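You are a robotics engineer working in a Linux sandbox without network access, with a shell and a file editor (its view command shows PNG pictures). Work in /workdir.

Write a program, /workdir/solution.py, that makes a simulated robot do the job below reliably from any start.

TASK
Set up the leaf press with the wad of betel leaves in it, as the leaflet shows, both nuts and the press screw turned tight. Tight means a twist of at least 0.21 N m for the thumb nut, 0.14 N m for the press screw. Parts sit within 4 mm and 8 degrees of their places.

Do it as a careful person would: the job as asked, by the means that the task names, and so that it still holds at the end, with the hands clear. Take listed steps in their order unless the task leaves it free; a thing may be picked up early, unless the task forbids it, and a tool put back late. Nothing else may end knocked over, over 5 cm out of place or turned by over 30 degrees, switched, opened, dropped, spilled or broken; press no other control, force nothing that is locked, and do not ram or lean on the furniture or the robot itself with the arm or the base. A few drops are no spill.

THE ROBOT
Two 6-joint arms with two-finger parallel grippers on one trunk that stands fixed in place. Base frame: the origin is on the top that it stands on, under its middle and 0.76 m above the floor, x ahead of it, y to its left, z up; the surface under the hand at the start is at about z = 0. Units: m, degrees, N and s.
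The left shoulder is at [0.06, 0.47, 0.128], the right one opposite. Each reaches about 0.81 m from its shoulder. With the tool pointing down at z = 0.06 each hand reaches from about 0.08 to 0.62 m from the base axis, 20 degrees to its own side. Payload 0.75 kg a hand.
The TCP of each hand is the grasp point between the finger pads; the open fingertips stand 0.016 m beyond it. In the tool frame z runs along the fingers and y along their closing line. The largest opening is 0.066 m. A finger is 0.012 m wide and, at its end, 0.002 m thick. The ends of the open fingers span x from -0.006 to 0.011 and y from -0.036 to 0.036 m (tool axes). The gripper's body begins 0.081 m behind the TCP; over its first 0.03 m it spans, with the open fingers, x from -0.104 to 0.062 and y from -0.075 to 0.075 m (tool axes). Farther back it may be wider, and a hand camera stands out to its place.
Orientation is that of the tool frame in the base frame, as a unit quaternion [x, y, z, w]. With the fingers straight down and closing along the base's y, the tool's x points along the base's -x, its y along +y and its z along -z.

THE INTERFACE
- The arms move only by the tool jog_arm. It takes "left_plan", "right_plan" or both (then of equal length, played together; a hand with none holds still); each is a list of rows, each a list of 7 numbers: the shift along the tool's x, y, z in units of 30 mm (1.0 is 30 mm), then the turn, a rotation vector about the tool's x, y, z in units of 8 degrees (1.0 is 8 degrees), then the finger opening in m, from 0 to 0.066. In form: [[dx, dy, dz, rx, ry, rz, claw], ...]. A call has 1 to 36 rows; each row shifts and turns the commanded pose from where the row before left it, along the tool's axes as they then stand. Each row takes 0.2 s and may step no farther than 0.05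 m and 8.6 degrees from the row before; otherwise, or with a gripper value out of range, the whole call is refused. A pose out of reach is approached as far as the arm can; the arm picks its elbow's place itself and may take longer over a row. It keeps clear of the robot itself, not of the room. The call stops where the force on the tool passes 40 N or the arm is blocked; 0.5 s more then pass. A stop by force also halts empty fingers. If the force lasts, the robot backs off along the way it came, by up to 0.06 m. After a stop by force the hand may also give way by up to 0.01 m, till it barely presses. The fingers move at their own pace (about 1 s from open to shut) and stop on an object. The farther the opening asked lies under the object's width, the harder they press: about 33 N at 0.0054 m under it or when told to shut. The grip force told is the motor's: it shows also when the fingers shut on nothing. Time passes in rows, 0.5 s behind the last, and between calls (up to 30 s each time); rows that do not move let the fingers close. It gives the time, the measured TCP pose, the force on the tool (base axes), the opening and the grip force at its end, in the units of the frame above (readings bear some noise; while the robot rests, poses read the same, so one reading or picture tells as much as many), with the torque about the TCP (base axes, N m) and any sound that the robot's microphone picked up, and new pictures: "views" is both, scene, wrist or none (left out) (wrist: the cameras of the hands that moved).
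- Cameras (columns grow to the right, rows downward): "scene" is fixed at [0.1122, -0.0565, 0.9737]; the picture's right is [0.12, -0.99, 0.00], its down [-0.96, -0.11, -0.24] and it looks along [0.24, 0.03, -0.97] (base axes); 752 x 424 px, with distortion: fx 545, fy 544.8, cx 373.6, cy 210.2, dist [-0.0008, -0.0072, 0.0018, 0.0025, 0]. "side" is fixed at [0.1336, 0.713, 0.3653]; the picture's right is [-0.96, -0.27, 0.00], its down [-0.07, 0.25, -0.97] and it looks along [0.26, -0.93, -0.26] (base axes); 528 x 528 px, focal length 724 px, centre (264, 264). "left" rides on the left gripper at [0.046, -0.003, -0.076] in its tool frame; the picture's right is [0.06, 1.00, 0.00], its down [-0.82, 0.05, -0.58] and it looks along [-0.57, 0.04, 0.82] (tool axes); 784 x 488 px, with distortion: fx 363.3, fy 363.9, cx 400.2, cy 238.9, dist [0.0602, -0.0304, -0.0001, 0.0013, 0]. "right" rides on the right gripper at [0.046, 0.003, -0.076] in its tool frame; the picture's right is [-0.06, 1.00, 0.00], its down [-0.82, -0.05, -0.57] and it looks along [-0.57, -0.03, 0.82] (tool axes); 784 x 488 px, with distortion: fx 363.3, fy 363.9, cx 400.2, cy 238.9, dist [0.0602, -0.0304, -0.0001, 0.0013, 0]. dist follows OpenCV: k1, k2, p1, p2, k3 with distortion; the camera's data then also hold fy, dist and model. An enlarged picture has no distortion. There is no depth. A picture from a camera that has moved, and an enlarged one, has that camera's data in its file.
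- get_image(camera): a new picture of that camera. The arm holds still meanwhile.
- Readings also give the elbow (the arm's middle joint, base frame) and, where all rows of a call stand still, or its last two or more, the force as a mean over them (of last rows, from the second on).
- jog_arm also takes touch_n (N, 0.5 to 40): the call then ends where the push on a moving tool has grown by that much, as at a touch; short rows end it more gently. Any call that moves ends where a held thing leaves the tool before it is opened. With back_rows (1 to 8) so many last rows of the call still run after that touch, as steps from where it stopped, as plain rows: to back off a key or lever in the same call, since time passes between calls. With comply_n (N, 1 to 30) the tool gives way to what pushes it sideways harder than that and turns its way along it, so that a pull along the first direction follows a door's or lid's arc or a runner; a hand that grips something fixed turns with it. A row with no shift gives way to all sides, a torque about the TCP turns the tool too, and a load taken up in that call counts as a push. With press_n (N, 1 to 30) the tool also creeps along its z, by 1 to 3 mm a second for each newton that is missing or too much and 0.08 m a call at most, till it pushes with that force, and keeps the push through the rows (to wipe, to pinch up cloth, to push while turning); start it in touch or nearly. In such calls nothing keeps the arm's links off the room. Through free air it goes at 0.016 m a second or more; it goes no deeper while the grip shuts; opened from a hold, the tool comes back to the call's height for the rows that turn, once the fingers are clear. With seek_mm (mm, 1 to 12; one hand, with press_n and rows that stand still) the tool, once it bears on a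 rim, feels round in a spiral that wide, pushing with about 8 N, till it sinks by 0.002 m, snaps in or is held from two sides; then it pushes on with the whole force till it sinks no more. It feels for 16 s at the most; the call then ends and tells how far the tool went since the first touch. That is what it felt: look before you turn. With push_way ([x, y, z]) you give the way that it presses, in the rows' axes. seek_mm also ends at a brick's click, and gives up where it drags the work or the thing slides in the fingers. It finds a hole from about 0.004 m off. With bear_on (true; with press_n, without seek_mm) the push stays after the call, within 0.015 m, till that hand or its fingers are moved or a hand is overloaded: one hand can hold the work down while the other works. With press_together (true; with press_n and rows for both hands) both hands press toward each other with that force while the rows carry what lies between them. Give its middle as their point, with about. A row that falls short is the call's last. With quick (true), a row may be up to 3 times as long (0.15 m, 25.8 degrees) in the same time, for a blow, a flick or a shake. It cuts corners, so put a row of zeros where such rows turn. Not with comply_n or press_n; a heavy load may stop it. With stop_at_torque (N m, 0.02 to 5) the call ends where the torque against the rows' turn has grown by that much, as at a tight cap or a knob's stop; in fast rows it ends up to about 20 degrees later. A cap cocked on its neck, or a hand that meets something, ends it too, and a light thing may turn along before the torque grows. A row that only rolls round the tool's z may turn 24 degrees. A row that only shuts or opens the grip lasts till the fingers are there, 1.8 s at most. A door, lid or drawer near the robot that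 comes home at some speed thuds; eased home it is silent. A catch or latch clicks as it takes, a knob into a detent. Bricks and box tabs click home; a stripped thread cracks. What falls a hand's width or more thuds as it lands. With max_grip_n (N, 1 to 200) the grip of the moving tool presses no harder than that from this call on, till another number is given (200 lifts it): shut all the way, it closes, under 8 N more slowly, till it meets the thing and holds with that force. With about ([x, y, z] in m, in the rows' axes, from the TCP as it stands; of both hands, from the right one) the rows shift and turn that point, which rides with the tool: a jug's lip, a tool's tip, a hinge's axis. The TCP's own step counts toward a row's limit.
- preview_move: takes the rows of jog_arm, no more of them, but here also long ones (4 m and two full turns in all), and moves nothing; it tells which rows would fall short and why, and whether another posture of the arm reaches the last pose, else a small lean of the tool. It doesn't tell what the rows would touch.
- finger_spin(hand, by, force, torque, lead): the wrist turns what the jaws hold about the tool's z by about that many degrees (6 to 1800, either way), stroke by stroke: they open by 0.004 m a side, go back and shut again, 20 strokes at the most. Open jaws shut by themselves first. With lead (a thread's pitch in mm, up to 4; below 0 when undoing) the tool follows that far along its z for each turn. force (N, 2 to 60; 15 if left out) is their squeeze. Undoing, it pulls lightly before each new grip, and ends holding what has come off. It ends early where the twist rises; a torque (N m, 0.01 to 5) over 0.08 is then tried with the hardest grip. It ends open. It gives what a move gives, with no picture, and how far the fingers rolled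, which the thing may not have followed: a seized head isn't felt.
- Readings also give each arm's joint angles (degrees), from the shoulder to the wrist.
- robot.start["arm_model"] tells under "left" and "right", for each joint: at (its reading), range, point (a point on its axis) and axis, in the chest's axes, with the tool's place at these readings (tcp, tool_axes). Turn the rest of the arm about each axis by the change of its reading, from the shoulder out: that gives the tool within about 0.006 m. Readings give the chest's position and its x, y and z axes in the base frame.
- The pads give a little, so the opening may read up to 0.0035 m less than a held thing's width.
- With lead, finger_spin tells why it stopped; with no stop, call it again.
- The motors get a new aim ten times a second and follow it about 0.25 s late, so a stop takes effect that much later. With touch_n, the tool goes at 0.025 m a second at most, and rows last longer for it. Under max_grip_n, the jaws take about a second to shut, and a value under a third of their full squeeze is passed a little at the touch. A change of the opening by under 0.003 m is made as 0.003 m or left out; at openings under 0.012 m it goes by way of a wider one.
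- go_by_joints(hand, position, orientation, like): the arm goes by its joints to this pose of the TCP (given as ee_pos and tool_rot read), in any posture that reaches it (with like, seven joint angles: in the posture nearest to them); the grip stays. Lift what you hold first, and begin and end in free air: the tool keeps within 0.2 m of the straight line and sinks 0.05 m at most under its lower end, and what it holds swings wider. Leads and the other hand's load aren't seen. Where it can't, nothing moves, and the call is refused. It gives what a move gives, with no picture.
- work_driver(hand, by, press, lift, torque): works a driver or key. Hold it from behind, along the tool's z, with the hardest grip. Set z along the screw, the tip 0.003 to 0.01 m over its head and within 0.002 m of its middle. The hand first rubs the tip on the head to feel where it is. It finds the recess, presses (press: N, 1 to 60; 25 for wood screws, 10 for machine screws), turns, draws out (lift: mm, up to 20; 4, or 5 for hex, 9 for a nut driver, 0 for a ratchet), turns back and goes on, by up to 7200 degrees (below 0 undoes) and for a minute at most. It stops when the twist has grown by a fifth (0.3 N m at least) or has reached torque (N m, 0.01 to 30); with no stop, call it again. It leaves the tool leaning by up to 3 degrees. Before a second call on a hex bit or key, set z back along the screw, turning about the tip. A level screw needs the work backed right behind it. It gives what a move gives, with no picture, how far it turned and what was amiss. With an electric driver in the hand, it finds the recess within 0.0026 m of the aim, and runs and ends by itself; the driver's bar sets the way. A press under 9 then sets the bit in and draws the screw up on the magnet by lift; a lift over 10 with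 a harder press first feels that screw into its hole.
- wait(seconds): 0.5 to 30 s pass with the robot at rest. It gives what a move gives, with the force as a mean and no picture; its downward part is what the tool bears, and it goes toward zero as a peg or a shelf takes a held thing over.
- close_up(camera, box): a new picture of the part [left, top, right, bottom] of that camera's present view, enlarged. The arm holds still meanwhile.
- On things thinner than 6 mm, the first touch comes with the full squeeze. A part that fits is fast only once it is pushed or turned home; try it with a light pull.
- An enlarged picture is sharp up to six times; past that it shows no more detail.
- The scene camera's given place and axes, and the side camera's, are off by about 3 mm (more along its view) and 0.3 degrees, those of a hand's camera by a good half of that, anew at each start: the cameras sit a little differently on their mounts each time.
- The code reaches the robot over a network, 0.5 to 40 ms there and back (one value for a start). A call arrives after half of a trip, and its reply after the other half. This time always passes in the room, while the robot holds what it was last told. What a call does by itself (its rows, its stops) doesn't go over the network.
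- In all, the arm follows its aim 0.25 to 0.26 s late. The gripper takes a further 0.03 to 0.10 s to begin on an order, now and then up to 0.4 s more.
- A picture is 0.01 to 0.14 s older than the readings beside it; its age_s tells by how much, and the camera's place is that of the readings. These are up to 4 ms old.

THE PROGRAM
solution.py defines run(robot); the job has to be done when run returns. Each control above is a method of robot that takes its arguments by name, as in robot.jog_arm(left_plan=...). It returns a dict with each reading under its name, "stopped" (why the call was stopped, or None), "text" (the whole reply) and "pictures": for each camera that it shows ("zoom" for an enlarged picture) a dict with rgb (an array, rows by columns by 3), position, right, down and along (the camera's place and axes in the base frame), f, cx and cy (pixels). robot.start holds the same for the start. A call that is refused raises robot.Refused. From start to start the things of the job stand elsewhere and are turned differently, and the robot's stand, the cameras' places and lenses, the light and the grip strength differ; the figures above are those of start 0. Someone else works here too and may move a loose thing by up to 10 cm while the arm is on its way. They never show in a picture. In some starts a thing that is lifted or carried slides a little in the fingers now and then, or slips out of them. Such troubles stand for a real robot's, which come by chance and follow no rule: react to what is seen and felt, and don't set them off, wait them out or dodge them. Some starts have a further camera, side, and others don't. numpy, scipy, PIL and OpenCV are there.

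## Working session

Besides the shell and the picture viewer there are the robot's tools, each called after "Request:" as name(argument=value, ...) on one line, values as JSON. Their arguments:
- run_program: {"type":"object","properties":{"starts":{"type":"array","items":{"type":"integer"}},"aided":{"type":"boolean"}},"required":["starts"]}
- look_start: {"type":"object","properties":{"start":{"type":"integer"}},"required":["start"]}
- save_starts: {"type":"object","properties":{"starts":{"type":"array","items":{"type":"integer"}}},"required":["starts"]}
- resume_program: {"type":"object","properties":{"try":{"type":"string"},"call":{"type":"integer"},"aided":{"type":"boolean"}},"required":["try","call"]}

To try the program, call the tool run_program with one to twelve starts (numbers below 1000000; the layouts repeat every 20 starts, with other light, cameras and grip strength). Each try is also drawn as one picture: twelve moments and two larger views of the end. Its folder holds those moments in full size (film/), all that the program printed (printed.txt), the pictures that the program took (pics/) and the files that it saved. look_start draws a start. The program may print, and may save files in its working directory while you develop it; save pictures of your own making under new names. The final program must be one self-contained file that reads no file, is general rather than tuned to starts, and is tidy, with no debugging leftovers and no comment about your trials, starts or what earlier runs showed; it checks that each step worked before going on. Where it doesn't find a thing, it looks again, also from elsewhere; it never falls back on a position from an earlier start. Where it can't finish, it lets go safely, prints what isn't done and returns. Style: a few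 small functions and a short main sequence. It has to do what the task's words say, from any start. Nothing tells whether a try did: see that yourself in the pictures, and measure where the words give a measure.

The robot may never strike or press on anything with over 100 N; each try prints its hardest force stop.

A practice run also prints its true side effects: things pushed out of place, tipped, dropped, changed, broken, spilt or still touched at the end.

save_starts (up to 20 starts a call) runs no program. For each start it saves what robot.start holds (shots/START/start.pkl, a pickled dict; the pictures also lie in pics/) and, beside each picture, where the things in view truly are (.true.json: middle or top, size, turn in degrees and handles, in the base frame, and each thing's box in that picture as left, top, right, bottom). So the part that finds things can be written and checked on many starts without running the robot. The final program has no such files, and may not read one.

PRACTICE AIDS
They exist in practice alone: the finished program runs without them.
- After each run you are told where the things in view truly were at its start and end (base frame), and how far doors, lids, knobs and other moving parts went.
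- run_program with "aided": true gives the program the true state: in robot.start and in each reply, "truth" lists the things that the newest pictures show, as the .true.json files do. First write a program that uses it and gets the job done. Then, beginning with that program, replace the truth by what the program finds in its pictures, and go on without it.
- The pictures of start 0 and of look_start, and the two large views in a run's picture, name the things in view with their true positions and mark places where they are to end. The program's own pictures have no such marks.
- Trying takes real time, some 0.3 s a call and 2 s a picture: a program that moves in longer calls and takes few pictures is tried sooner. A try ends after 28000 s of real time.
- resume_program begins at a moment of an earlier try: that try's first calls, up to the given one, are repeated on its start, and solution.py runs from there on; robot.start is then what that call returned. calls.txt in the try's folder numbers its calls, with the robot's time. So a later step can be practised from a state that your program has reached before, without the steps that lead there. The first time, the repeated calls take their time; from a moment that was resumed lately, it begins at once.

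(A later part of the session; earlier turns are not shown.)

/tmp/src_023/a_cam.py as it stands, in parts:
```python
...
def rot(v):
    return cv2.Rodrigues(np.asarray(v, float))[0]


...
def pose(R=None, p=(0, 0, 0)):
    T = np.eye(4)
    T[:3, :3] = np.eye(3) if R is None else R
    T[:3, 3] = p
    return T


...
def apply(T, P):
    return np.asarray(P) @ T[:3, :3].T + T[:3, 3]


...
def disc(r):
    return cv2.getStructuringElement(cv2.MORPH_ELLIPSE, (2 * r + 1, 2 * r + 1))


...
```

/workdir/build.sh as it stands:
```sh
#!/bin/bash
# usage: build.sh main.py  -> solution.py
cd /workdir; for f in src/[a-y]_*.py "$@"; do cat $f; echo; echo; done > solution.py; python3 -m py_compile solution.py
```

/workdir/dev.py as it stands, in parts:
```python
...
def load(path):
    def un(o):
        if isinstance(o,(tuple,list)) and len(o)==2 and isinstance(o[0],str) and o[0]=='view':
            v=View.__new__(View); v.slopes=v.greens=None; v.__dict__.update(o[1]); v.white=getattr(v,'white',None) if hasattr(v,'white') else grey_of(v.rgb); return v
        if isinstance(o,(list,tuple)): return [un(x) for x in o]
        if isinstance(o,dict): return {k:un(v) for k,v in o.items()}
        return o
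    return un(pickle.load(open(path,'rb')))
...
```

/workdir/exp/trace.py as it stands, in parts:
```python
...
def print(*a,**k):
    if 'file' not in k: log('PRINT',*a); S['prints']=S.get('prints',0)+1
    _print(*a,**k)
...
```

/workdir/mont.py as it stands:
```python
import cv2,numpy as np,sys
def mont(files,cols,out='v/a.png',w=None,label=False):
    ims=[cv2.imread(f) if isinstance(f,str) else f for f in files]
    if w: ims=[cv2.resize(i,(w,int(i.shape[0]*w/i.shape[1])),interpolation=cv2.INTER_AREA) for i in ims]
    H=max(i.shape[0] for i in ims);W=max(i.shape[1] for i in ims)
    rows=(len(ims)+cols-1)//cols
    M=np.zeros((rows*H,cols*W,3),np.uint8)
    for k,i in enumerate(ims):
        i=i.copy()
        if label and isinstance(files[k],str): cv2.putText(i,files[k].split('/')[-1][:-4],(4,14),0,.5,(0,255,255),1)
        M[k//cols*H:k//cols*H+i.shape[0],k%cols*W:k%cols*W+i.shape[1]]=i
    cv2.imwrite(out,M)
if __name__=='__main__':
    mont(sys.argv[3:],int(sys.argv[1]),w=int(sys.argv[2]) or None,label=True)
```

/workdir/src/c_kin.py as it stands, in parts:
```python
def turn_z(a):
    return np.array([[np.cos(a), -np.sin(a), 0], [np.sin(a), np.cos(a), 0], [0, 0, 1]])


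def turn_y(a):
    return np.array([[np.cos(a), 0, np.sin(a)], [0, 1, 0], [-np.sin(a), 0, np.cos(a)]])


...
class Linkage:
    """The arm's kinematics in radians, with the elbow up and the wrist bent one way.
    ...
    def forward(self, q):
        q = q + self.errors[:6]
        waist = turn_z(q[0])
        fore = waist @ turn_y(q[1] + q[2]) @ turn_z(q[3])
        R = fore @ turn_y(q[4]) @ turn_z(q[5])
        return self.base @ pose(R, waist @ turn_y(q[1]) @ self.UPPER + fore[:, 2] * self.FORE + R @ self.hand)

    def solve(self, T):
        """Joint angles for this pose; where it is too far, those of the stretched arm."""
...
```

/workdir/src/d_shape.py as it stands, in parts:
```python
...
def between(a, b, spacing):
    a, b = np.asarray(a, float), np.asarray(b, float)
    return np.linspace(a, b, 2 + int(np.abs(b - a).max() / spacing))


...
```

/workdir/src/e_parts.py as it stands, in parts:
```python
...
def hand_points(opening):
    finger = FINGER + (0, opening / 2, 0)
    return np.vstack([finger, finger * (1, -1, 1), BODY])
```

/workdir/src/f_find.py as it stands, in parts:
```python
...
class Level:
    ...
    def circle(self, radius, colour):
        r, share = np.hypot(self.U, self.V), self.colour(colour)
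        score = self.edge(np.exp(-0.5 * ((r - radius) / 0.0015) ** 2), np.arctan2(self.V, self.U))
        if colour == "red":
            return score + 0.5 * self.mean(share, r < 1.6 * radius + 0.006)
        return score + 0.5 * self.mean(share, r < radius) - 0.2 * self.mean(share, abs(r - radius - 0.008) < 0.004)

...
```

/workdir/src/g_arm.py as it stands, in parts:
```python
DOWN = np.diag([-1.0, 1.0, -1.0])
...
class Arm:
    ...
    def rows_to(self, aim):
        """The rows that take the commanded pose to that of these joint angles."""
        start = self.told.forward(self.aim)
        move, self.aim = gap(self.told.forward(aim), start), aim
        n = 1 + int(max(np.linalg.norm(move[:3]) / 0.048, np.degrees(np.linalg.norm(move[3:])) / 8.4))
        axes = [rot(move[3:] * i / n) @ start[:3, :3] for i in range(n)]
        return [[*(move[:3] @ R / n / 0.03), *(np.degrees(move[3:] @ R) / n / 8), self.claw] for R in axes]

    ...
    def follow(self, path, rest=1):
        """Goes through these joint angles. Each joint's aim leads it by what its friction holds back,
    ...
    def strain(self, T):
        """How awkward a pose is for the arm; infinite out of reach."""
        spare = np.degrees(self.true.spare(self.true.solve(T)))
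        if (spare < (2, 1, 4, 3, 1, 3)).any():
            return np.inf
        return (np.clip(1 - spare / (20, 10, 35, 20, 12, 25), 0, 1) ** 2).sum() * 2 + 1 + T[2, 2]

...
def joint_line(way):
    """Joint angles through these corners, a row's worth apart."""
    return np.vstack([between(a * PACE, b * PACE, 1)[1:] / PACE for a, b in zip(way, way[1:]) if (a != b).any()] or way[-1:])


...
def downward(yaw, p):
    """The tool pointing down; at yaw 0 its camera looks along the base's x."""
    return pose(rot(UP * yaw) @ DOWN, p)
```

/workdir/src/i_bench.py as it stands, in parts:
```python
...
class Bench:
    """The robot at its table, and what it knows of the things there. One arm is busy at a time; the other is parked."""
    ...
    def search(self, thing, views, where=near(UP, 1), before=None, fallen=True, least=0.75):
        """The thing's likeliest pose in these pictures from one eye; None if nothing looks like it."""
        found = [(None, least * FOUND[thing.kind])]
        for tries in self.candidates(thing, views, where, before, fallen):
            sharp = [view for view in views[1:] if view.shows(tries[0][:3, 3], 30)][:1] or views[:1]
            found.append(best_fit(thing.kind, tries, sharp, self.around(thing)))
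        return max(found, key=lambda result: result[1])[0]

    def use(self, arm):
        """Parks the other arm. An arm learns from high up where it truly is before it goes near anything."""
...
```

```bash
cd /workdir && cat runs/026_start20/drops.txt; grep -c "ON ITS SIDE" runs/026_start20/log.txt; grep -n "stopped" runs/026_start20/log.txt | cut -c1-250
```

```text
0 ends 7.5 F4 w31.9 inhand [2.4 -0.1 15.3] tilt 0 -> 0 yaw 10.0 -9.0 moved(tool xy) [2.3 -45.8] dz -46
1 ends 2.0 F4 w31.9 inhand [3.9 0.1 10.7] tilt 0 -> 90 yaw -9.0 -23.0 moved(tool xy) [-7.3 -23.2] dz -33
2 ends 12.0 F4 w31.3 inhand [2.7 0.9 20.9] tilt 180 -> 180 yaw -128.0 -131.0 moved(tool xy) [-2.0 10.3] dz -37
3 ends 7.5 F2 w31.6 inhand [2.7 0.8 16.2] tilt 179 -> 180 yaw -131.0 -128.0 moved(tool xy) [9.2 -3.4] dz -40
4 ends 7.5 F4 w32.2 inhand [2.9 0.6 16.2] tilt 180 -> 180 yaw -128.0 -130.0 moved(tool xy) [1.8 -4.8] dz -39
5 ends 2.0 F4 w31.6 inhand [1.1 0.9 10.8] tilt 179 -> 180 yaw -131.0 -136.0 moved(tool xy) [0.1 -0.7] dz -40
6 ends 12.0 F4 w32.2 inhand [3.0 0.8 21.4] tilt 180 -> 180 yaw -136.0 -125.0 moved(tool xy) [4.0 1.7] dz -39
7 ends 7.5 F2 w32.9 inhand [2.5 0.9 15.3] tilt 179 -> 180 yaw -125.0 -123.0 moved(tool xy) [-1.3 -2.8] dz -40
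8 ends 7.5 F4 w31.6 inhand [1.7 0.7 15.2] tilt 180 -> 180 yaw -123.0 -118.0 moved(tool xy) [-5.4 -1.5] dz -39
9 ends 2.0 F4 w32.5 inhand [3.5 0.9 11.0] tilt 179 -> 180 yaw -118.0 -117.0 moved(tool xy) [7.0 48.1] dz -40
10 ends 12.0 F4 w31.6 inhand [2.8 0.7 22.0] tilt 180 -> 180 yaw -118.0 -117.0 moved(tool xy) [2.8 1.2] dz -41
11 ends 7.5 F2 w32.5 inhand [3.0 1.0 14.5] tilt 180 -> 23 yaw -117.0 -175.0 moved(tool xy) [-4.8 -56.3] dz -42
12 ends 7.5 F4 w33.2 inhand [2.1 0.1 13.2] tilt 23 -> 0 yaw -174.0 -157.0 moved(tool xy) [-4.2 0.1] dz -44
13 ends 2.0 F4 w31.6 inhand [3.4 -0.9 9.9] tilt 0 -> 0 yaw -157.0 -157.0 moved(tool xy) [0.1 0.2] dz -41
14 ends 12.0 F4 w31.9 inhand [3.0 -0.8 20.5] tilt 0 -> 0 yaw -157.0 -158.0 moved(tool xy) [3.3 14.8] dz -39
15 ends 7.5 F2 w32.5 inhand [3.8 -0.8 16.4] tilt 0 -> 0 yaw -158.0 -153.0 moved(tool xy) [-4.0 -11.8] dz -41
16 ends 7.5 F4 w31.6 inhand [2.5 0.5 13.6] tilt 1 -> 0 yaw -153.0 -150.0 moved(tool xy) [1.0 -0.5] dz -40
17 ends 2.0 F4 w32.5 inhand [3.1 -0.8 9.1] tilt 0 -> 0 yaw -151.0 -161.0 moved(tool xy) [3.1 -5.9] dz -41
18 ends 12.0 F4 w32.5 inhand [3.4 -0.8 22.0] tilt 0 -> 90 yaw -161.0 -108.0 moved(tool xy) [-2.5 -6.7] dz -32
19 ends 7.5 F2 w32.5 inhand [5.3 -0.1 16.3] tilt 179 -> 180 yaw -7.0 -4.0 moved(tool xy) [-12.6 -20.3] dz -40
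20 ends 7.5 F4 w31.3 inhand [1.3 -1.1 15.3] tilt 180 -> 180 yaw -4.0 1.0 moved(tool xy) [-17.0 10.0] dz -39
21 ends 2.0 F4 w31.6 inhand [3.3 0.1 10.0] tilt 180 -> 180 yaw 2.0 9.0 moved(tool xy) [-0.5 -7.0] dz -39
22 ends 12.0 F4 w31.6 inhand [3.0 0.4 20.1] tilt 180 -> 180 yaw 9.0 10.0 moved(tool xy) [8.2 10.9] dz -39
23 ends 7.5 F2 w32.2 inhand [2.6 -0.6 14.9] tilt 180 -> 180 yaw 9.0 4.0 moved(tool xy) [2.2 -17.5] dz -41
24 ends 7.5 F4 w31.3 inhand [3.2 -0.5 16.3] tilt 180 -> 180 yaw 5.0 9.0 moved(tool xy) [0.4 -2.6] dz -39
25 ends 2.0 F4 w31.6 inhand [2.8 0.0 11.3] tilt 178 -> 180 yaw 8.0 7.0 moved(tool xy) [-9.1 12.6] dz -43
26 ends 12.0 F4 w32.5 inhand [3.9 -0.1 22.6] tilt 179 -> 0 yaw 7.0 111.0 moved(tool xy) [-9.4 30.3] dz -40
27 ends 7.5 F2 w32.5 inhand [1.7 -0.1 15.9] tilt 0 -> 0 yaw 110.0 106.0 moved(tool xy) [-1.3 -37.2] dz -42
28 ends 7.5 F4 w32.2 inhand [1.3 0.9 20.2] tilt 179 -> 180 yaw -124.0 -144.0 moved(tool xy) [-0.8 -3.8] dz -36
29 ends 2.0 F4 w31.6 inhand [0.6 0.9 11.4] tilt 179 -> 180 yaw -144.0 -130.0 moved(tool xy) [-4.3 30.4] dz -41
30 ends 12.0 F4 w31.6 inhand [1.3 0.9 22.5] tilt 179 -> 180 yaw -129.0 -135.0 moved(tool xy) [0.0 20.9] dz -41
31 ends 7.5 F2 w32.5 inhand [-0.4 0.9 17.7] tilt 179 -> 180 yaw -135.0 -130.0 moved(tool xy) [0.1 -1.4] dz -41
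32 ends 7.5 F4 w31.3 inhand [2.2 0.3 16.8] tilt 179 -> 180 yaw -129.0 -136.0 moved(tool xy) [-3.0 -2.8] dz -40
33 ends 2.0 F4 w31.9 inhand [1.8 0.8 11.5] tilt 179 -> 90 yaw -136.0 -17.0 moved(tool xy) [21.1 0.7] dz -32
34 trouble stopped in row 3 (left hand): the force on the tool passed its limit at 48 N (the readings are from after the stop); the commanded pose is now the measured one
35 trouble the left arm finds no clear way
9
897:1259    ! jog_arm {} {'stopped': 'stopped in row 3 (left hand): the force on the tool passed its limit at 48 N (the readings are from after the stop); the commanded pose is now the measured one', 'stops so far': '1, the hardest at 48 N'}
```

```bash
cd /workdir && W=200 ./lg 026_start20 1215 1265
```

```text
1215   travel r look_at [157.8 -107.5 97.0] tilt 17 miss [-27.8 15.1 -2.7][1.7 1.5 2.5]
1216   look r look_at learnt [-0.2 -0.2 -0.3][-0.1 0.0 -0.1] | wad [236, -84, 9] y-5 t180
1217    ! jog_arm {} {'right hand out of reach, approached as far as the arm can': 'row 1 (row 1: the arm would meet the other arm; short by 0.01 m and 2.0 degrees)'}
1217   travel r look_at [118.1 -147.6 93.6] tilt 9 miss [-69.3 -18.7 -6.2][6.5 -19.6 30.4]
1218   look r look_at learnt [-0.2 -0.0 0.1][-0.0 -0.0 0.0] | wad [236, -84, 9] y-5 t180
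1218  inspect wad 0.13 0.10 0.09 0.05 best [226.5 -95.3 6.0] t0 y-0 lost: ['wad']
1219   travel r use [250.0 -470.0 270.0] tilt 0 miss [55.5 -10.2 -10.8][7.2 -22.2 27.8]
1226    search survey frame 0.36 0.13 0.12 0.09 best [328.1 -48.4 0.0] t0 y123 
1226  survey sightings frame [325, -35, 72] y-57 t0; beaker [325, -37, 42] y32 t0; basket [325, -37, 63] y-166 t0; wad [236, -84, 9] y-5 t180; piston [474, 84, 27] y63 t16; crossbar [200, -274, 19] y1
1226    search sightings wad 0.44 0.23 0.08 0.08 best [239.9 -92.3 5.8] t0 y-0 
1227    ! jog_arm {} {'right hand out of reach, approached as far as the arm can': 'row 2 (row 2: joint 5 at its end (1 is at the shoulder); short by 0.003 m and 2.0 degrees)'}
1227   travel r look_at [223.5 -144.0 89.7] tilt 0 miss [37.2 305.0 -195.7][30.0 -20.5 109.6]
1228   look r look_at learnt [0.9 -0.3 1.7][-0.0 -0.1 0.0] | wad [236, -84, 9] y-5 t180
1229    ! jog_arm {} {'right hand out of reach, approached as far as the arm can': 'row 1 (row 1: joint 5 at its end (1 is at the shoulder); short by 0.025 m and 7.0 degrees)'}
1230   travel r look_at [191.7 -117.3 89.7] tilt 0 miss [-2.7 264.6 -159.4][12.8 -24.0 56.0]
1231   look r look_at learnt [0.1 -0.2 -0.3][-0.0 0.2 -0.1] | wad [236, -84, 9] y-5 t180
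1231  inspect wad 0.00 best [239.9 -92.3 5.8] t0 y-0 lost: ['wad']
1232    ! jog_arm {} {'right hand out of reach, approached as far as the arm can': 'row 2 (row 2: joint 5 at its end (1 is at the shoulder); short by 0.011 m and 2.0 degrees)'}
1232   travel r look_at [314.1 -19.4 137.5] tilt 17 miss [142.3 394.7 -154.2][4.3 -19.4 -23.0]
1233   look r look_at learnt [0.3 0.2 -0.2][0.1 -0.1 -0.0] | wad [236, -84, 9] y-5 t180
1234    ! jog_arm {} {'right hand out of reach, approached as far as the arm can': 'row 1 (row 1: joint 5 at its end (1 is at the shoulder); short by 0.028 m and 8.0 degrees)'}
1234   travel r look_at [314.1 -19.4 137.5] tilt 17 miss [142.6 394.8 -155.0][4.3 -19.5 -22.6]
1235   look r look_at learnt [-0.2 -0.1 0.2][0.0 0.1 0.0] | wad [236, -84, 9] y-5 t180
1235  inspect wad 0.00 best [328.1 -48.4 40.5] t0 y123 lost: ['wad']
1235    search sightings wad 0.14 0.14 0.11 0.10 best [337.5 322.8 19.6] t90 y66 -> None
1235    search sightings wad 0.14 0.14 0.11 0.10 best [337.5 322.8 19.6] t90 y66 -> None
1235    search sightings wad 0.14 0.14 0.11 0.10 best [337.5 322.8 19.6] t90 y66 -> None
1236    ! jog_arm {} {'right hand out of reach, approached as far as the arm can': 'row 1 (row 1: joint 5 at its end (1 is at the shoulder); short by 0.028 m and 8.0 degrees)'}
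1236   travel r look_at [107.8 -229.0 183.9] tilt 17 miss [-63.7 185.8 -109.5][7.0 -18.5 -7.7]
1237   look r look_at learnt [-0.1 -0.3 0.2][-0.0 -0.0 -0.0] | wad [236, -84, 9] y-5 t180
1237    search sightings wad 0.08 0.08 0.06 0.06 best [186.1 -243.8 5.4] t0 y-0 -> None
1238    ! jog_arm {} {'right hand out of reach, approached as far as the arm can': 'row 1 (row 1: joint 5 at its end (1 is at the shoulder); short by 0.025 m and 7.0 degrees)'}
1238   travel r look_at [234.7 -291.1 183.9] tilt 17 miss [63.1 124.5 -109.9][15.9 -12.8 51.7]
1239   look r look_at learnt [-0.1 -0.1 0.1][0.0 -0.0 -0.0] | wad [236, -84, 9] y-5 t180
1239    search sightings wad 0.09 0.09 0.09 0.08 best [200.2 -200.8 19.6] t90 y-36 -> None
1240    ! jog_arm {} {'right hand out of reach, approached as far as the arm can': 'row 1 (row 1: joint 5 at its end (1 is at the shoulder); short by 0.026 m and 7.0 degrees)'}
1240   travel r look_at [351.5 -216.0 156.2] tilt 0 miss [180.1 200.0 -138.0][-0.0 -31.4 9.6]
1241   look r look_at learnt [-0.0 0.1 -0.0][0.0 0.0 -0.0] | wad [236, -84, 9] y-5 t180
1241    search sightings wad 0.09 0.09 0.07 0.07 best [185.9 -245.2 5.3] t0 y-0 -> None
1242    ! jog_arm {} {'right hand out of reach, approached as far as the arm can': 'row 1 (row 1: joint 5 at its end (1 is at the shoulder); short by 0.026 m and 8.0 degrees)'}
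1242   travel r look_at [113.6 -211.7 156.2] tilt 0 miss [-57.6 204.2 -137.7][29.4 -22.7 111.6]
1243   look r look_at learnt [-0.0 -0.1 0.0][0.0 -0.0 -0.0] | wad [236, -84, 9] y-5 t180
1243    search sightings wad 0.09 0.09 0.09 0.08 best [200.8 -197.8 19.6] t90 y172 -> None
1244    ! jog_arm {} {'right hand out of reach, approached as far as the arm can': 'row 1 (row 1: joint 5 at its end (1 is at the shoulder); short by 0.027 m and 8.0 degrees)'}
1244   travel r look_at [212.6 -178.6 156.2] tilt 0 miss [41.6 237.3 -137.8][21.1 -27.1 82.8]
1245   look r look_at learnt [-0.1 0.1 0.0][0.1 0.0 0.0] | wad [236, -84, 9] y-5 t180
1245    search sightings wad 0.10 0.10 0.09 0.09 best [200.5 -201.4 19.6] t90 y-13 -> None
1246    ! jog_arm {} {'right hand out of reach, approached as far as the arm can': 'row 1 (row 1: joint 5 at its end (1 is at the shoulder); short by 0.025 m and 8.0 degrees)'}
1246   travel r look_at [335.0 -124.4 156.2] tilt 0 miss [164.5 290.7 -137.9][12.3 -30.4 53.4]
1247   look r look_at learnt [-0.0 -0.2 0.0][-0.0 -0.1 -0.0] | wad [236, -84, 9] y-5 t180
1247    search sightings wad 0.09 0.08 0.08 0.08 best [186.0 -244.2 5.5] t0 y-0 -> None
1248    ! jog_arm {} {'right hand out of reach, approached as far as the arm can': 'row 1 (row 1: joint 5 at its end (1 is at the shoulder); short by 0.024 m and 7.0 degrees)'}
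1248   travel r use [250.0 -470.0 270.0] tilt 0 miss [79.6 -54.7 -23.9][8.1 -31.1 38.9]
1249    ! jog_arm {} {'left hand out of reach, approached as far as the arm can': 'row 1 (row 1: the arm is stretched; short by 0.044 m and 3.0 degrees)'}
1249   travel l look_at [124.0 39.9 185.3] tilt 17 miss [-56.8 171.7 82.3][-34.2 57.5 58.0]
1250   look l look_at learnt [-0.1 0.0 -0.4][0.1 0.0 -0.0] | wad [236, -84, 9] y-5 t180
1250    search sightings wad 0.17 0.11 0.09 0.09 best [222.2 -92.4 20.1] t90 y-74 -> None
1251    ! jog_arm {} {'left hand out of reach, approached as far as the arm can': 'row 2 (row 2: joint 2 at its end (1 is at the shoulder); short by 0.014 m and 5.0 degrees)'}
1251   travel l look_at [248.1 -5.0 157.8] tilt 0 miss [61.4 141.4 71.9][-30.8 47.6 67.9]
1252   look l look_at learnt [-0.5 0.4 -3.1][0.4 0.0 -0.0] | wad [236, -84, 9] y-5 t180
1252    search sightings wad 0.15 0.10 0.08 0.08 best [433.2 -219.1 6.1] t0 y-0 -> None
1253    ! jog_arm {} {'left hand out of reach, approached as far as the arm can': 'row 2 (row 2: joint 2 at its end (1 is at the shoulder); short by 0.048 m and 6.0 degrees)'}
1254    ! jog_arm {} {'left hand out of reach, approached as far as the arm can': 'row 1 (row 1: joint 2 at its end (1 is at the shoulder); short by 0.012 m and 3.0 degrees)'}
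1254   travel l look_at [339.0 62.4 157.8] tilt 0 miss [108.8 207.5 116.0][-12.8 52.6 28.7]
1255   look l look_at learnt [-0.3 -0.7 2.8][-0.3 0.0 -0.0] | wad [236, -84, 9] y-5 t180
1255    search sightings wad 0.11 0.10 0.10 0.08 best [329.3 -203.5 17.8] t90 y-178 -> None
1256    ! jog_arm {} {'left hand out of reach, approached as far as the arm can': 'row 1 (row 1: joint 2 at its end (1 is at the shoulder); short by 0.023 m and 3.0 degrees)'}
1257   travel l look_at [72.7 192.0 157.8] tilt 0 miss [-141.7 163.6 139.3][-13.3 31.7 43.7]
1258   look l look_at learnt [1.0 0.4 0.7][-0.1 -0.0 0.1] | wad [209, 33, 9] y-25 t180
1258    search sightings wad 0.28 0.25 0.11 0.11 best [203.9 22.1 4.6] t0 y0 
1259    ! jog_arm {} {'stopped': 'stopped in row 3 (left hand): the force on the tool passed its limit at 48 N (the readings are from after the stop); the commanded pose is now the measured one', 'sto
1260    ! jog_arm {} {'stops so far': '1, the hardest at 48 N'}
1261    ! jog_arm {} {'stops so far': '1, the hardest at 48 N'}
1261   fingers back_off 53 -> 52.1 0.0 [-0.1 0.1 0.1][-0.1 0.1 -0.0]
1262    ! jog_arm {} {'stops so far': '1, the hardest at 48 N'}
1263    ! jog_arm {} {'stops so far': '1, the hardest at 48 N'}
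1264    ! jog_arm {} {'stops so far': '1, the hardest at 48 N'}
1264   fingers back_off 62 -> 62.3 0.2 [-0.4 0.5 -0.4][0.0 0.2 0.2]
1265    ! jog_arm {} {'stops so far': '1, the hardest at 48 N'}
1265 DEV CAP
1265 END cpu 307s mem 355
```

```bash
cd /workdir && W=260 ./lg 026_start20 1200 1215; grep -h "out of reach" runs/02[0-5]*/log.txt runs/01*/log.txt | cut -c1-260 | head -30
```

```text
1200    ! jog_arm {} {'left hand out of reach, approached as far as the arm can': "row 1 (row 1: the arm would meet the robot's body; short by 0.006 m and 0.0 degrees)"}
1201    ! jog_arm {} {'left hand out of reach, approached as far as the arm can': "row 1 (row 1: the arm would meet the robot's body; short by 0.006 m and 0.0 degrees)"}
1202    ! jog_arm {} {'left hand out of reach, approached as far as the arm can': "row 1 (row 1: the arm would meet the robot's body; short by 0.007 m and 0.0 degrees)"}
1203    ! jog_arm {} {'left hand out of reach, approached as far as the arm can': "row 1 (row 1: the arm would meet the robot's body; short by 0.006 m and 0.0 degrees)"}
1204    ! jog_arm {} {'left hand out of reach, approached as far as the arm can': "row 1 (row 1: the arm would meet the robot's body; short by 0.007 m and 0.0 degrees)"}
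1205    ! jog_arm {} {'left hand out of reach, approached as far as the arm can': "row 1 (row 1: the arm would meet the robot's body; short by 0.006 m and 0.0 degrees)"}
1206    ! jog_arm {} {'left hand out of reach, approached as far as the arm can': "row 1 (row 1: the arm would meet the robot's body; short by 0.006 m and 0.0 degrees)"}
1207    ! jog_arm {} {'left hand out of reach, approached as far as the arm can': "row 1 (row 1: the arm would meet the robot's body; short by 0.007 m and 0.0 degrees)"}
1208    ! jog_arm {} {'left hand out of reach, approached as far as the arm can': "row 1 (row 1: the arm would meet the robot's body; short by 0.006 m and 0.0 degrees)"}
1209    ! jog_arm {} {'left hand out of reach, approached as far as the arm can': "row 1 (row 1: the arm would meet the robot's body; short by 0.006 m and 0.0 degrees)"}
1209   ease left 7.8 [-2.7 -3.2 -7.8][-0.5 0.2 0.0] 13.5/1.7/-0 13.4/1.7/1 13.4/1.7/1 13.4/1.8/0 13.3/1.8/1 13.3/1.8/1 13.3/1.9/1 13.2/1.9/0 13.2/1.9/0 13.2/2.0/1 13.1/2.0/-0 13.1/2.0/0 8.3/3.6/0 8.3/3.7/1 8.2/3.7/0 8.2/3.7/0 8.2/3.8/0 8.1/3.7/-0 8.1/3.9/-0 8.
1210    ! jog_arm {} {'left hand out of reach, approached as far as the arm can': 'row 2 (row 2: joint 2 at its end (1 is at the shoulder); short by 0.011 m and 1.0 degrees)'}
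1211    ! jog_arm {} {'heard': 'thud'}
1211   fingers let_go 42 -> 42.5 0.0 [-0.1 -0.0 -1.5][0.2 -0.1 0.3]
1213    ! jog_arm {} {'left hand out of reach, approached as far as the arm can': 'row 1 (row 1: the arm is stretched; short by 0.031 m and 1.0 degrees)'}
1214   travel l use [250.0 470.0 270.0] tilt 0 miss [67.6 602.0 163.7][-1.0 46.5 3.4]
1215   travel r look_at [157.8 -107.5 97.0] tilt 17 miss [-27.8 15.1 -2.7][1.7 1.5 2.5]
804    ! jog_arm {} {'left hand out of reach, approached as far as the arm can': "row 14 (row 14: the arm would meet the robot's body; short by 0.004 m and 0.0 degrees)"}
806    ! jog_arm {} {'left hand out of reach, approached as far as the arm can': "row 1 (row 1: the arm would meet the robot's body; short by 0.006 m and 6.0 degrees)"}
808    ! jog_arm {} {'left hand out of reach, approached as far as the arm can': "row 1 (row 1: the arm would meet the robot's body; short by 0.004 m and 5.0 degrees)"}
810    ! jog_arm {} {'left hand out of reach, approached as far as the arm can': "row 1 (row 1: the arm would meet the robot's body; short by 0.028 m and 7.0 degrees)"}
812    ! jog_arm {} {'left hand out of reach, approached as far as the arm can': "row 1 (row 1: the arm would meet the robot's body; short by 0.035 m and 3.0 degrees)"}
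308    ! jog_arm {} {'right hand out of reach, approached as far as the arm can': "row 20 (row 20: the arm would meet the robot's body; short by 0.017 m and 5.0 degrees)"}
310    ! jog_arm {} {'right hand out of reach, approached as far as the arm can': "row 13 (row 13: the arm would meet the robot's body; short by 0.003 m and 3.0 degrees)"}
104    ! jog_arm {} {'left hand out of reach, approached as far as the arm can': 'row 1 (row 1: the arm is stretched; short by 0.004 m and 3.0 degrees)', "left joints allow a turn about the tool's z of": [310.0, -30.0]}
105    ! jog_arm {} {'left hand out of reach, approached as far as the arm can': 'row 1 (row 1: the arm is stretched; short by 0.006 m and 3.0 degrees)', "left joints allow a turn about the tool's z of": [310.0, -30.0]}
106    ! jog_arm {} {'left hand out of reach, approached as far as the arm can': 'row 1 (row 1: the arm is stretched; short by 0.006 m and 3.0 degrees)', "left joints allow a turn about the tool's z of": [310.0, -30.0]}
108    ! jog_arm {} {'left hand out of reach, approached as far as the arm can': 'row 1 (row 1: the arm is stretched; short by 0.004 m and 2.0 degrees)', "left joints allow a turn about the tool's z of": [310.0, -30.0]}
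109    ! jog_arm {} {'left hand out of reach, approached as far as the arm can': 'row 1 (row 1: the arm is stretched; short by 0.003 m and 2.0 degrees)', "left joints allow a turn about the tool's z of": [310.0, -30.0]}
110    ! jog_arm {} {'left hand out of reach, approached as far as the arm can': 'row 1 (row 1: the arm is stretched; short by 0.003 m and 2.0 degrees)', "left joints allow a turn about the tool's z of": [310.0, -30.0]}
111    ! jog_arm {} {'left hand out of reach, approached as far as the arm can': 'row 1 (row 1: the arm is stretched; short by 0.006 m and 2.0 degrees)', "left joints allow a turn about the tool's z of": [310.0, -30.0]}
112    ! jog_arm {} {'left hand out of reach, approached as far as the arm can': 'row 1 (row 1: the arm is stretched; short by 0.004 m and 1.0 degrees)', "left joints allow a turn about the tool's z of": [310.0, -30.0]}
113    ! jog_arm {} {'left hand out of reach, approached as far as the arm can': 'row 1 (row 1: the arm is stretched; short by 0.004 m and 1.0 degrees)', "left joints allow a turn about the tool's z of": [310.0, -30.0]}
114    ! jog_arm {} {'left hand out of reach, approached as far as the arm can': 'row 1 (row 1: the arm is stretched; short by 0.004 m and 1.0 degrees)', "left joints allow a turn about the tool's z of": [310.0, -30.0]}
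115    ! jog_arm {} {'left hand out of reach, approached as far as the arm can': 'row 1 (row 1: the arm is stretched; short by 0.004 m and 1.0 degrees)', "left joints allow a turn about the tool's z of": [310.0, -30.0]}
116    ! jog_arm {} {'left hand out of reach, approached as far as the arm can': 'row 1 (row 1: the arm is stretched; short by 0.003 m and 1.0 degrees)', "left joints allow a turn about the tool's z of": [310.0, -30.0]}
117    ! jog_arm {} {'left hand out of reach, approached as far as the arm can': 'row 1 (row 1: the arm is stretched; short by 0.004 m and 1.0 degrees)', "left joints allow a turn about the tool's z of": [310.0, -30.0]}
118    ! jog_arm {} {'left hand out of reach, approached as far as the arm can': 'row 1 (row 1: the arm is stretched; short by 0.004 m and 1.0 degrees)', "left joints allow a turn about the tool's z of": [310.0, -30.0]}
119    ! jog_arm {} {'left hand out of reach, approached as far as the arm can': 'row 1 (row 1: the arm is stretched; short by 0.005 m and 1.0 degrees)', "left joints allow a turn about the tool's z of": [310.0, -30.0]}
120    ! jog_arm {} {'left hand out of reach, approached as far as the arm can': 'row 1 (row 1: the arm is stretched; short by 0.006 m and 1.0 degrees)', "left joints allow a turn about the tool's z of": [310.0, -30.0]}
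121    ! jog_arm {} {'left hand out of reach, approached as far as the arm can': 'row 1 (row 1: the arm is stretched; short by 0.005 m and 1.0 degrees)', "left joints allow a turn about the tool's z of": [310.0, -30.0]}
122    ! jog_arm {} {'left hand out of reach, approached as far as the arm can': 'row 1 (row 1: the arm is stretched; short by 0.004 m and 1.0 degrees)', "left joints allow a turn about the tool's z of": [310.0, -30.0]}
123    ! jog_arm {} {'left hand out of reach, approached as far as the arm can': 'row 1 (row 1: the arm is stretched; short by 0.006 m and 1.0 degrees)', "left joints allow a turn about the tool's z of": [310.0, -30.0]}
124    ! jog_arm {} {'left hand out of reach, approached as far as the arm can': 'row 1 (row 1: the arm is stretched; short by 0.005 m and 1.0 degrees)', "left joints allow a turn about the tool's z of": [310.0, -30.0]}
125    ! jog_arm {} {'left hand out of reach, approached as far as the arm can': 'row 1 (row 1: the arm is stretched; short by 0.006 m and 1.0 degrees)', "left joints allow a turn about the tool's z of": [310.0, -30.0]}
126    ! jog_arm {} {'left hand out of reach, approached as far as the arm can': 'row 1 (row 1: the arm is stretched; short by 0.004 m and 0.0 degrees)', "left joints allow a turn about the tool's z of": [310.0, -30.0]}
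127    ! jog_arm {} {'left hand out of reach, approached as far as the arm can': 'row 1 (row 1: the arm is stretched; short by 0.005 m and 0.0 degrees)', "left joints allow a turn about the tool's z of": [310.0, -30.0]}
```

```bash
cd /workdir && SKIP="ease\|fit " W=200 ./lg 026_start20 1160 1192 | awk '!/would meet/ || ++n<3'; for r in runs/0*/log.txt; do grep -H -A2 "robot's body" $r | grep travel | head -3| cut -c1-200; done; python3 -c "
import pickle
s=pickle.load(open('shots/0/start.pkl','rb')); print(s['arm_model']['left'])"
```

```text
1160    ! jog_arm {} {'left hand out of reach, approached as far as the arm can': "row 1 (row 1: the arm would meet the robot's body; short by 0.003 m and 1.0 degrees)"}
1161    ! jog_arm {} {'left hand out of reach, approached as far as the arm can': "row 1 (row 1: the arm would meet the robot's body; short by 0.006 m and 0.0 degrees)"}
runs/025_start33/log.txt-804   travel l look_at [167.1 442.0 102.8] tilt 17 miss [3.1 6.7 1.3][1.0 -0.2 0.6]
runs/025_start33/log.txt-806   travel l look_at [229.2 466.9 90.5] tilt 0 miss [65.0 31.5 -10.5][-18.8 -3.6 -102.2]
runs/025_start33/log.txt-808   travel l look_at [214.8 356.1 151.7] tilt 0 miss [51.4 -78.7 52.2][-9.6 -14.4 -15.0]
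runs/025_start36/log.txt-308   travel r look_at [41.8 -477.2 136.3] tilt 17 miss [-30.8 -52.1 -9.3][-3.7 6.7 18.0]
runs/025_start36/log.txt-310   travel r look_at [72.4 -479.5 136.3] tilt 17 miss [-23.7 -49.8 -16.0][-5.1 7.0 36.6]
{'at': [52.48, 19.45, 0.0, 64.99, 0.09, 96.82, 52.06], 'range': [[-175.0, 175.0], [-104.0, 70.0], [0.0, 0.0], [2.0, 178.0], [-175.0, 175.0], [-105.0, 126.0], [-175.0, 175.0]], 'point': [[0.06, 0.47, -0.048], [0.06, 0.47, 0.0], [0.06, 0.47, 0.0], [0.155, 0.3462, 0.2631], [0.2763, 0.1884, 0.2825], [0.3369, 0.1094, 0.2922], [0.3354, 0.1111, 0.1874]], 'axis': [[0.0, 0.0, -1.0], [0.7931, 0.6091, 0.0], [0.0, 0.0, 0.0], [0.7931, 0.6091, 0.0], [-0.6062, 0.7894, -0.0969], [0.7932, 0.609, -0.0015], [0.0145, -0.0165, 0.9998]], 'slides': [False, False, False, False, False, False, False], 'tcp': [0.3341, 0.1127, 0.0925], 'tool_axes': [[-0.9999, 0.0065, 0.0138], [0.0067, 0.9998, 0.0164], [-0.0137, 0.0165, -0.9998]]}
```

View /workdir/runs/026_start20/film.png

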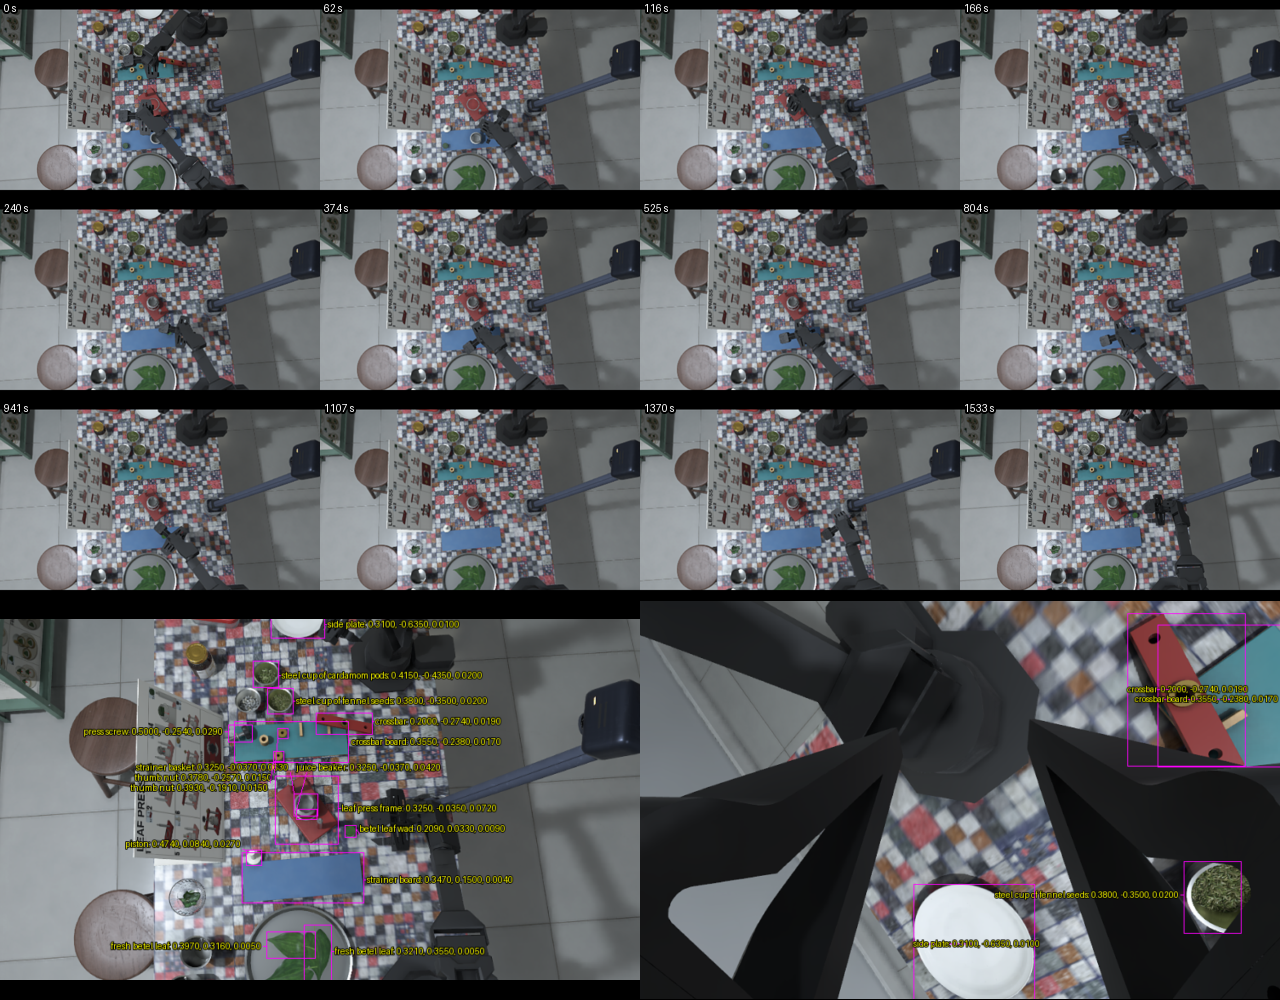

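```bash
cd /workdir && cat > exp/body.py <<'E'
import pickle
def run(robot):
    B=Bench(robot); out=[]
    for arm in B.arms: arm.follow(joint_line([arm.q, arm.true.solve(arm.parking)]))
    arm=B.arms[0]; rng=np.random.default_rng(1); shown=0
    arm.follow(joint_line([arm.q, arm.true.solve(downward(0,(.3,.25,.2)))]))
    q0=arm.aim.copy()
    while len(out)<600:
        a,b=rng.uniform(0,2*np.pi,2)
        R=rot(np.radians(rng.choice([0,17,35,60,85]))*turn_z(b)[0])@turn_z(a)@DOWN
        c=[(0.0,0.0),(0.06,0.47)][len(out)%2]
        T=pose(R,(c[0]+rng.uniform(0,.2),c[1]+rng.uniform(-.15,.15),rng.uniform(.01,.25)))
        if arm.strain(T)==np.inf or apply(T,hand_points(.066))[:,2].min()<0: continue
        path=between(q0,arm.true.solve(T),99); path=np.linspace(path[0],path[-1],31)[1:]
        rows=[]; arm.aim=q0; idx=[]
        for q in path:
            r=arm.rows_to(q); rows+=r; idx+=[q]*len(r)
        if len(rows)>36: continue
        r=robot.preview_move(left_plan=[[float(v) for v in row] for row in rows])
        out.append((np.array(idx),r['text']))
        if shown<2 and 'meet' in r['text']: print(r.keys(),r['text'][:900]); shown+=1
    pickle.dump(out,open('body.pkl','wb'))
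    arm.aim=q0
    T=arm.told.forward(q0)
    r=robot.jog_arm(left_plan=[[*(np.array([-.6,-.5,0])@T[:3,:3]),0,0,0,.066]]*20); print(r['stopped'],r['text'][:1200]); a=r['left_ee_pos']
    r=robot.jog_arm(left_plan=[[0,0,0,0,0,0,.066]]*3); print(a,r['left_ee_pos'])
    r=robot.jog_arm(left_plan=[[*(np.array([1,0,0])@T[:3,:3]),0,0,0,.066]]*2); print(a,r['left_ee_pos'])
E
./build.sh exp/body.py && echo ok
```

```text
ok
```

Request:
run_program(starts=[20])

```text
start 20: the program ran to its end; ended at 23 s after 606 calls; force stops 0; side effects: none; picture: runs/027_start20/film.png
truly, at the start (base frame, m): leaf press frame middle [0.325, -0.035, 0.072], turned -57.0 degrees; juice beaker middle [0.239, 0.132, 0.034], turned 110.0 degrees; strainer basket middle [0.321, 0.149, 0.033], turned -89.0 degrees; betel leaf wad middle [0.485, 0.177, 0.017], turned 10.0 degrees; piston middle [0.474, 0.084, 0.027], turned 63.0 degrees; crossbar middle [0.2, -0.274, 0.019], turned 168.0 degrees; thumb nut middle [0.378, -0.257, 0.015], turned 36.0 degrees; thumb nut middle [0.393, -0.191, 0.015], turned -28.0 degrees; press screw middle [0.5, -0.254, 0.029], turned 112.0 degrees; strainer board middle [0.346, 0.15, 0.004], turned -89.0 degrees; crossbar board middle [0.355, -0.238, 0.017], turned -90.0 degrees; steel cup of fennel seeds middle [0.38, -0.35, 0.02], turned -90.0 degrees; fresh betel leaf middle [0.397, 0.316, 0.005], its own corners [[0.359, 0.355, 0.005], [0.345, 0.306, 0.006], [0.402, 0.29, 0.005], [0.416, 0.337, 0.004]], 100% lying open; fresh betel leaf middle [0.321, 0.355, 0.005], its own corners [[0.297, 0.298, 0.004], [0.355, 0.304, 0.005], [0.325, 0.42, 0.004], [0.321, 0.42, 0.004]], 100% lying open; steel cup of rock sugar middle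 [0.47, -0.355, 0.02], turned -90.0 degrees; steel thali middle [0.37, 0.36, 0.012], turned -90.0 degrees
truly, at the end (base frame, m): leaf press frame middle [0.325, -0.035, 0.072], turned -57.0 degrees; juice beaker middle [0.239, 0.132, 0.034], turned 110.0 degrees; strainer basket middle [0.321, 0.149, 0.033], turned -89.0 degrees; betel leaf wad middle [0.485, 0.177, 0.017], turned 10.0 degrees; piston middle [0.474, 0.084, 0.027], turned 63.0 degrees; crossbar middle [0.2, -0.274, 0.019], turned 168.0 degrees; thumb nut middle [0.378, -0.257, 0.015], turned 36.0 degrees; thumb nut middle [0.393, -0.191, 0.015], turned -28.0 degrees; press screw middle [0.5, -0.254, 0.029], turned 112.0 degrees; steel cup of cardamom pods middle [0.415, -0.435, 0.02], turned -90.0 degrees; steel cup of fennel seeds middle [0.38, -0.35, 0.02], turned -90.0 degrees; side plate middle [0.31, -0.635, 0.01], turned -90.0 degrees; strainer board middle [0.346, 0.15, 0.004], turned -89.0 degrees; steel cup of rock sugar middle [0.47, -0.355, 0.02], turned -90.0 degrees; crossbar board middle [0.355, -0.238, 0.017], turned -90.0 degrees; lid middle [0.6, -0.48, 0.093], turned -102.0 degrees
dict_keys(['stopped', 'text', 'left hand would fall short', 'pictures']) left hand would fall short: row 26, 27, 28, 29, 30 (row 26: the arm would meet the robot's body; short by 0.011 m and 4.0 degrees; no clear posture reaches the last pose from here)
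dict_keys(['stopped', 'text', 'left hand would fall short', 'pictures']) left hand would fall short: row 27, 28, 29, 30 (row 27: the arm would meet the robot's body; short by 0.006 m and 1.0 degrees; no clear posture reaches the last pose from here)
None clock: 21.2
left_ee_pos: [0.0201, 0.0074, 0.2028]
left_tool_rot: [0.004, 1.0, 0.01, 0.015]
left_ft_force: [1.0, 9.2, -3.4]
left_moment: [-0.08, 0.04, -0.08]
left_grip_width: 0.066
left_finger_force: 0.1
left_joint angles: [95.6, 22.4, 0.0, 63.8, -1.5, 95.1, 95.0]
left_elbow: [0.0431, 0.3009, 0.3829]
left hand out of reach, approached as far as the arm can: row 16 (row 16: the arm would meet the robot's body; short by 0.008 m and 0.0 degrees)
right_ee_pos: [0.2465, -0.4714, 0.2668]
right_tool_rot: [0.0, 1.0, 0.007, -0.003]
right_ft_force: [3.0, 0.9, 1.9]
right_moment: [-0.06, 0.0, -0.09]
right_grip_width: 0.066
right_finger_force: 0.1
right_joint angles: [-1.3, -31.8, 0.0, 111.8, 0.8, 100.5, -1.2]
right_elbow: [-0.047, -0.4669, 0.414]
left joints allow a turn about the tool's z of: [40.0, 0.0]
chest position: [0.0, -0.0, 0.128]
chest axes: [[1.0, 0.0, 0.0], [0.0, 1.0, 0.0], [0.0, 0.0, 1.0]]
[0.0201, 0.0074, 0.2028] [0.0201, 0.007, 0.203]
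[0.0201, 0.0074, 0.2028] [0.0775, 0.0058, 0.2024]
```

```bash
cd /workdir && cat > t_body.py <<'E'
from dev import *
import re,collections
D=pickle.load(open('runs/027_start20/body.pkl','rb')); L=Linkage(np.array([.06,.47,.128]))
why=collections.Counter(); OK=[];BAD=[]
for Q,text in D:
    m=re.search(r'\(row (\d+): ([^;]*);',text)
    why[m[2] if m else text[:40]]+=1
    n=int(m[1])-1 if m else len(Q)
    OK+=list(Q[:n])
    if m and 'body' in m[2]: BAD.append(Q[n])
print(why)
def cloud(q):
    T=L.forward(q); w=T[:3,3]-T[:3,2]*.1997; e=L.shoulder+turn_z(q[0])@turn_y(q[1])@L.UPPER
    return apply(T,hand_points(.066)),between(e,w,.01)
pickle.dump((OK,BAD),open('/tmp/body.pkl','wb'))
import matplotlib; matplotlib.use('Agg'); import matplotlib.pyplot as plt
E
./py t_body.py 2>&1 | tail -3; cat >> t_body.py <<'E'
E
sed -i '$d' t_body.py; cat >> t_body.py <<'E'
# occupancy of all clear poses: side views round the post and round the arm's base
im=np.zeros((2,300,400),np.uint8)
P=np.vstack([cloud(q)[0][::3] for q in OK[::2]])
for i,c in enumerate([(0,0),(.06,.47)]):
    r=np.hypot(*(P[:,:2]-c).T)
    print('min radius by height',[ (int(z*1000),int(r[(P[:,2]>z)&(P[:,2]<z+.03)].min()*1000)) for z in np.arange(0,.45,.03)])
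ims=[]
for z0,z1 in((0,.05),(.05,.1),(.1,.15),(.15,.22),(.22,.3),(.3,.45)):
    im=np.zeros((800,400,3),np.uint8); Q=P[(P[:,2]>z0)&(P[:,2]<z1)]
    uv=((Q[:,:2]+(.15,.15))*1000).astype(int); uv=uv[(uv>=0).all(1)&(uv<(400,800)).all(1)]; im[uv[:,1],uv[:,0]]=255
    im=cv2.dilate(im,disc(1)); cv2.circle(im,(150,150),50,(0,0,255),1); cv2.circle(im,(210,620),100,(0,0,255),1); cv2.putText(im,f'{z0}-{z1}',(5,20),0,.7,(0,255,255),2); ims.append(im)
mont(ims,6,w=220)
print(len(OK),len(BAD))
E
./py t_body.py
```

```text
    import matplotlib; matplotlib.use('Agg'); import matplotlib.pyplot as plt
    ^^^^^^^^^^^^^^^^^
ModuleNotFoundError: No module named 'matplotlib'
Counter({'every row is in reach': 459, "the arm would meet the robot's body": 141})
min radius by height [(0, 65), (30, 40), (60, 28), (90, 7), (120, 3), (150, 1), (180, 1), (210, 0), (240, 1), (270, 1), (300, 1), (329, 1), (360, 1), (390, 1), (420, 1), (449, 27)]
min radius by height [(0, 106), (30, 102), (60, 69), (90, 45), (120, 31), (150, 15), (180, 9), (210, 3), (240, 1), (270, 1), (300, 1), (329, 1), (360, 1), (390, 1), (420, 9), (449, 3)]
17401 141
```

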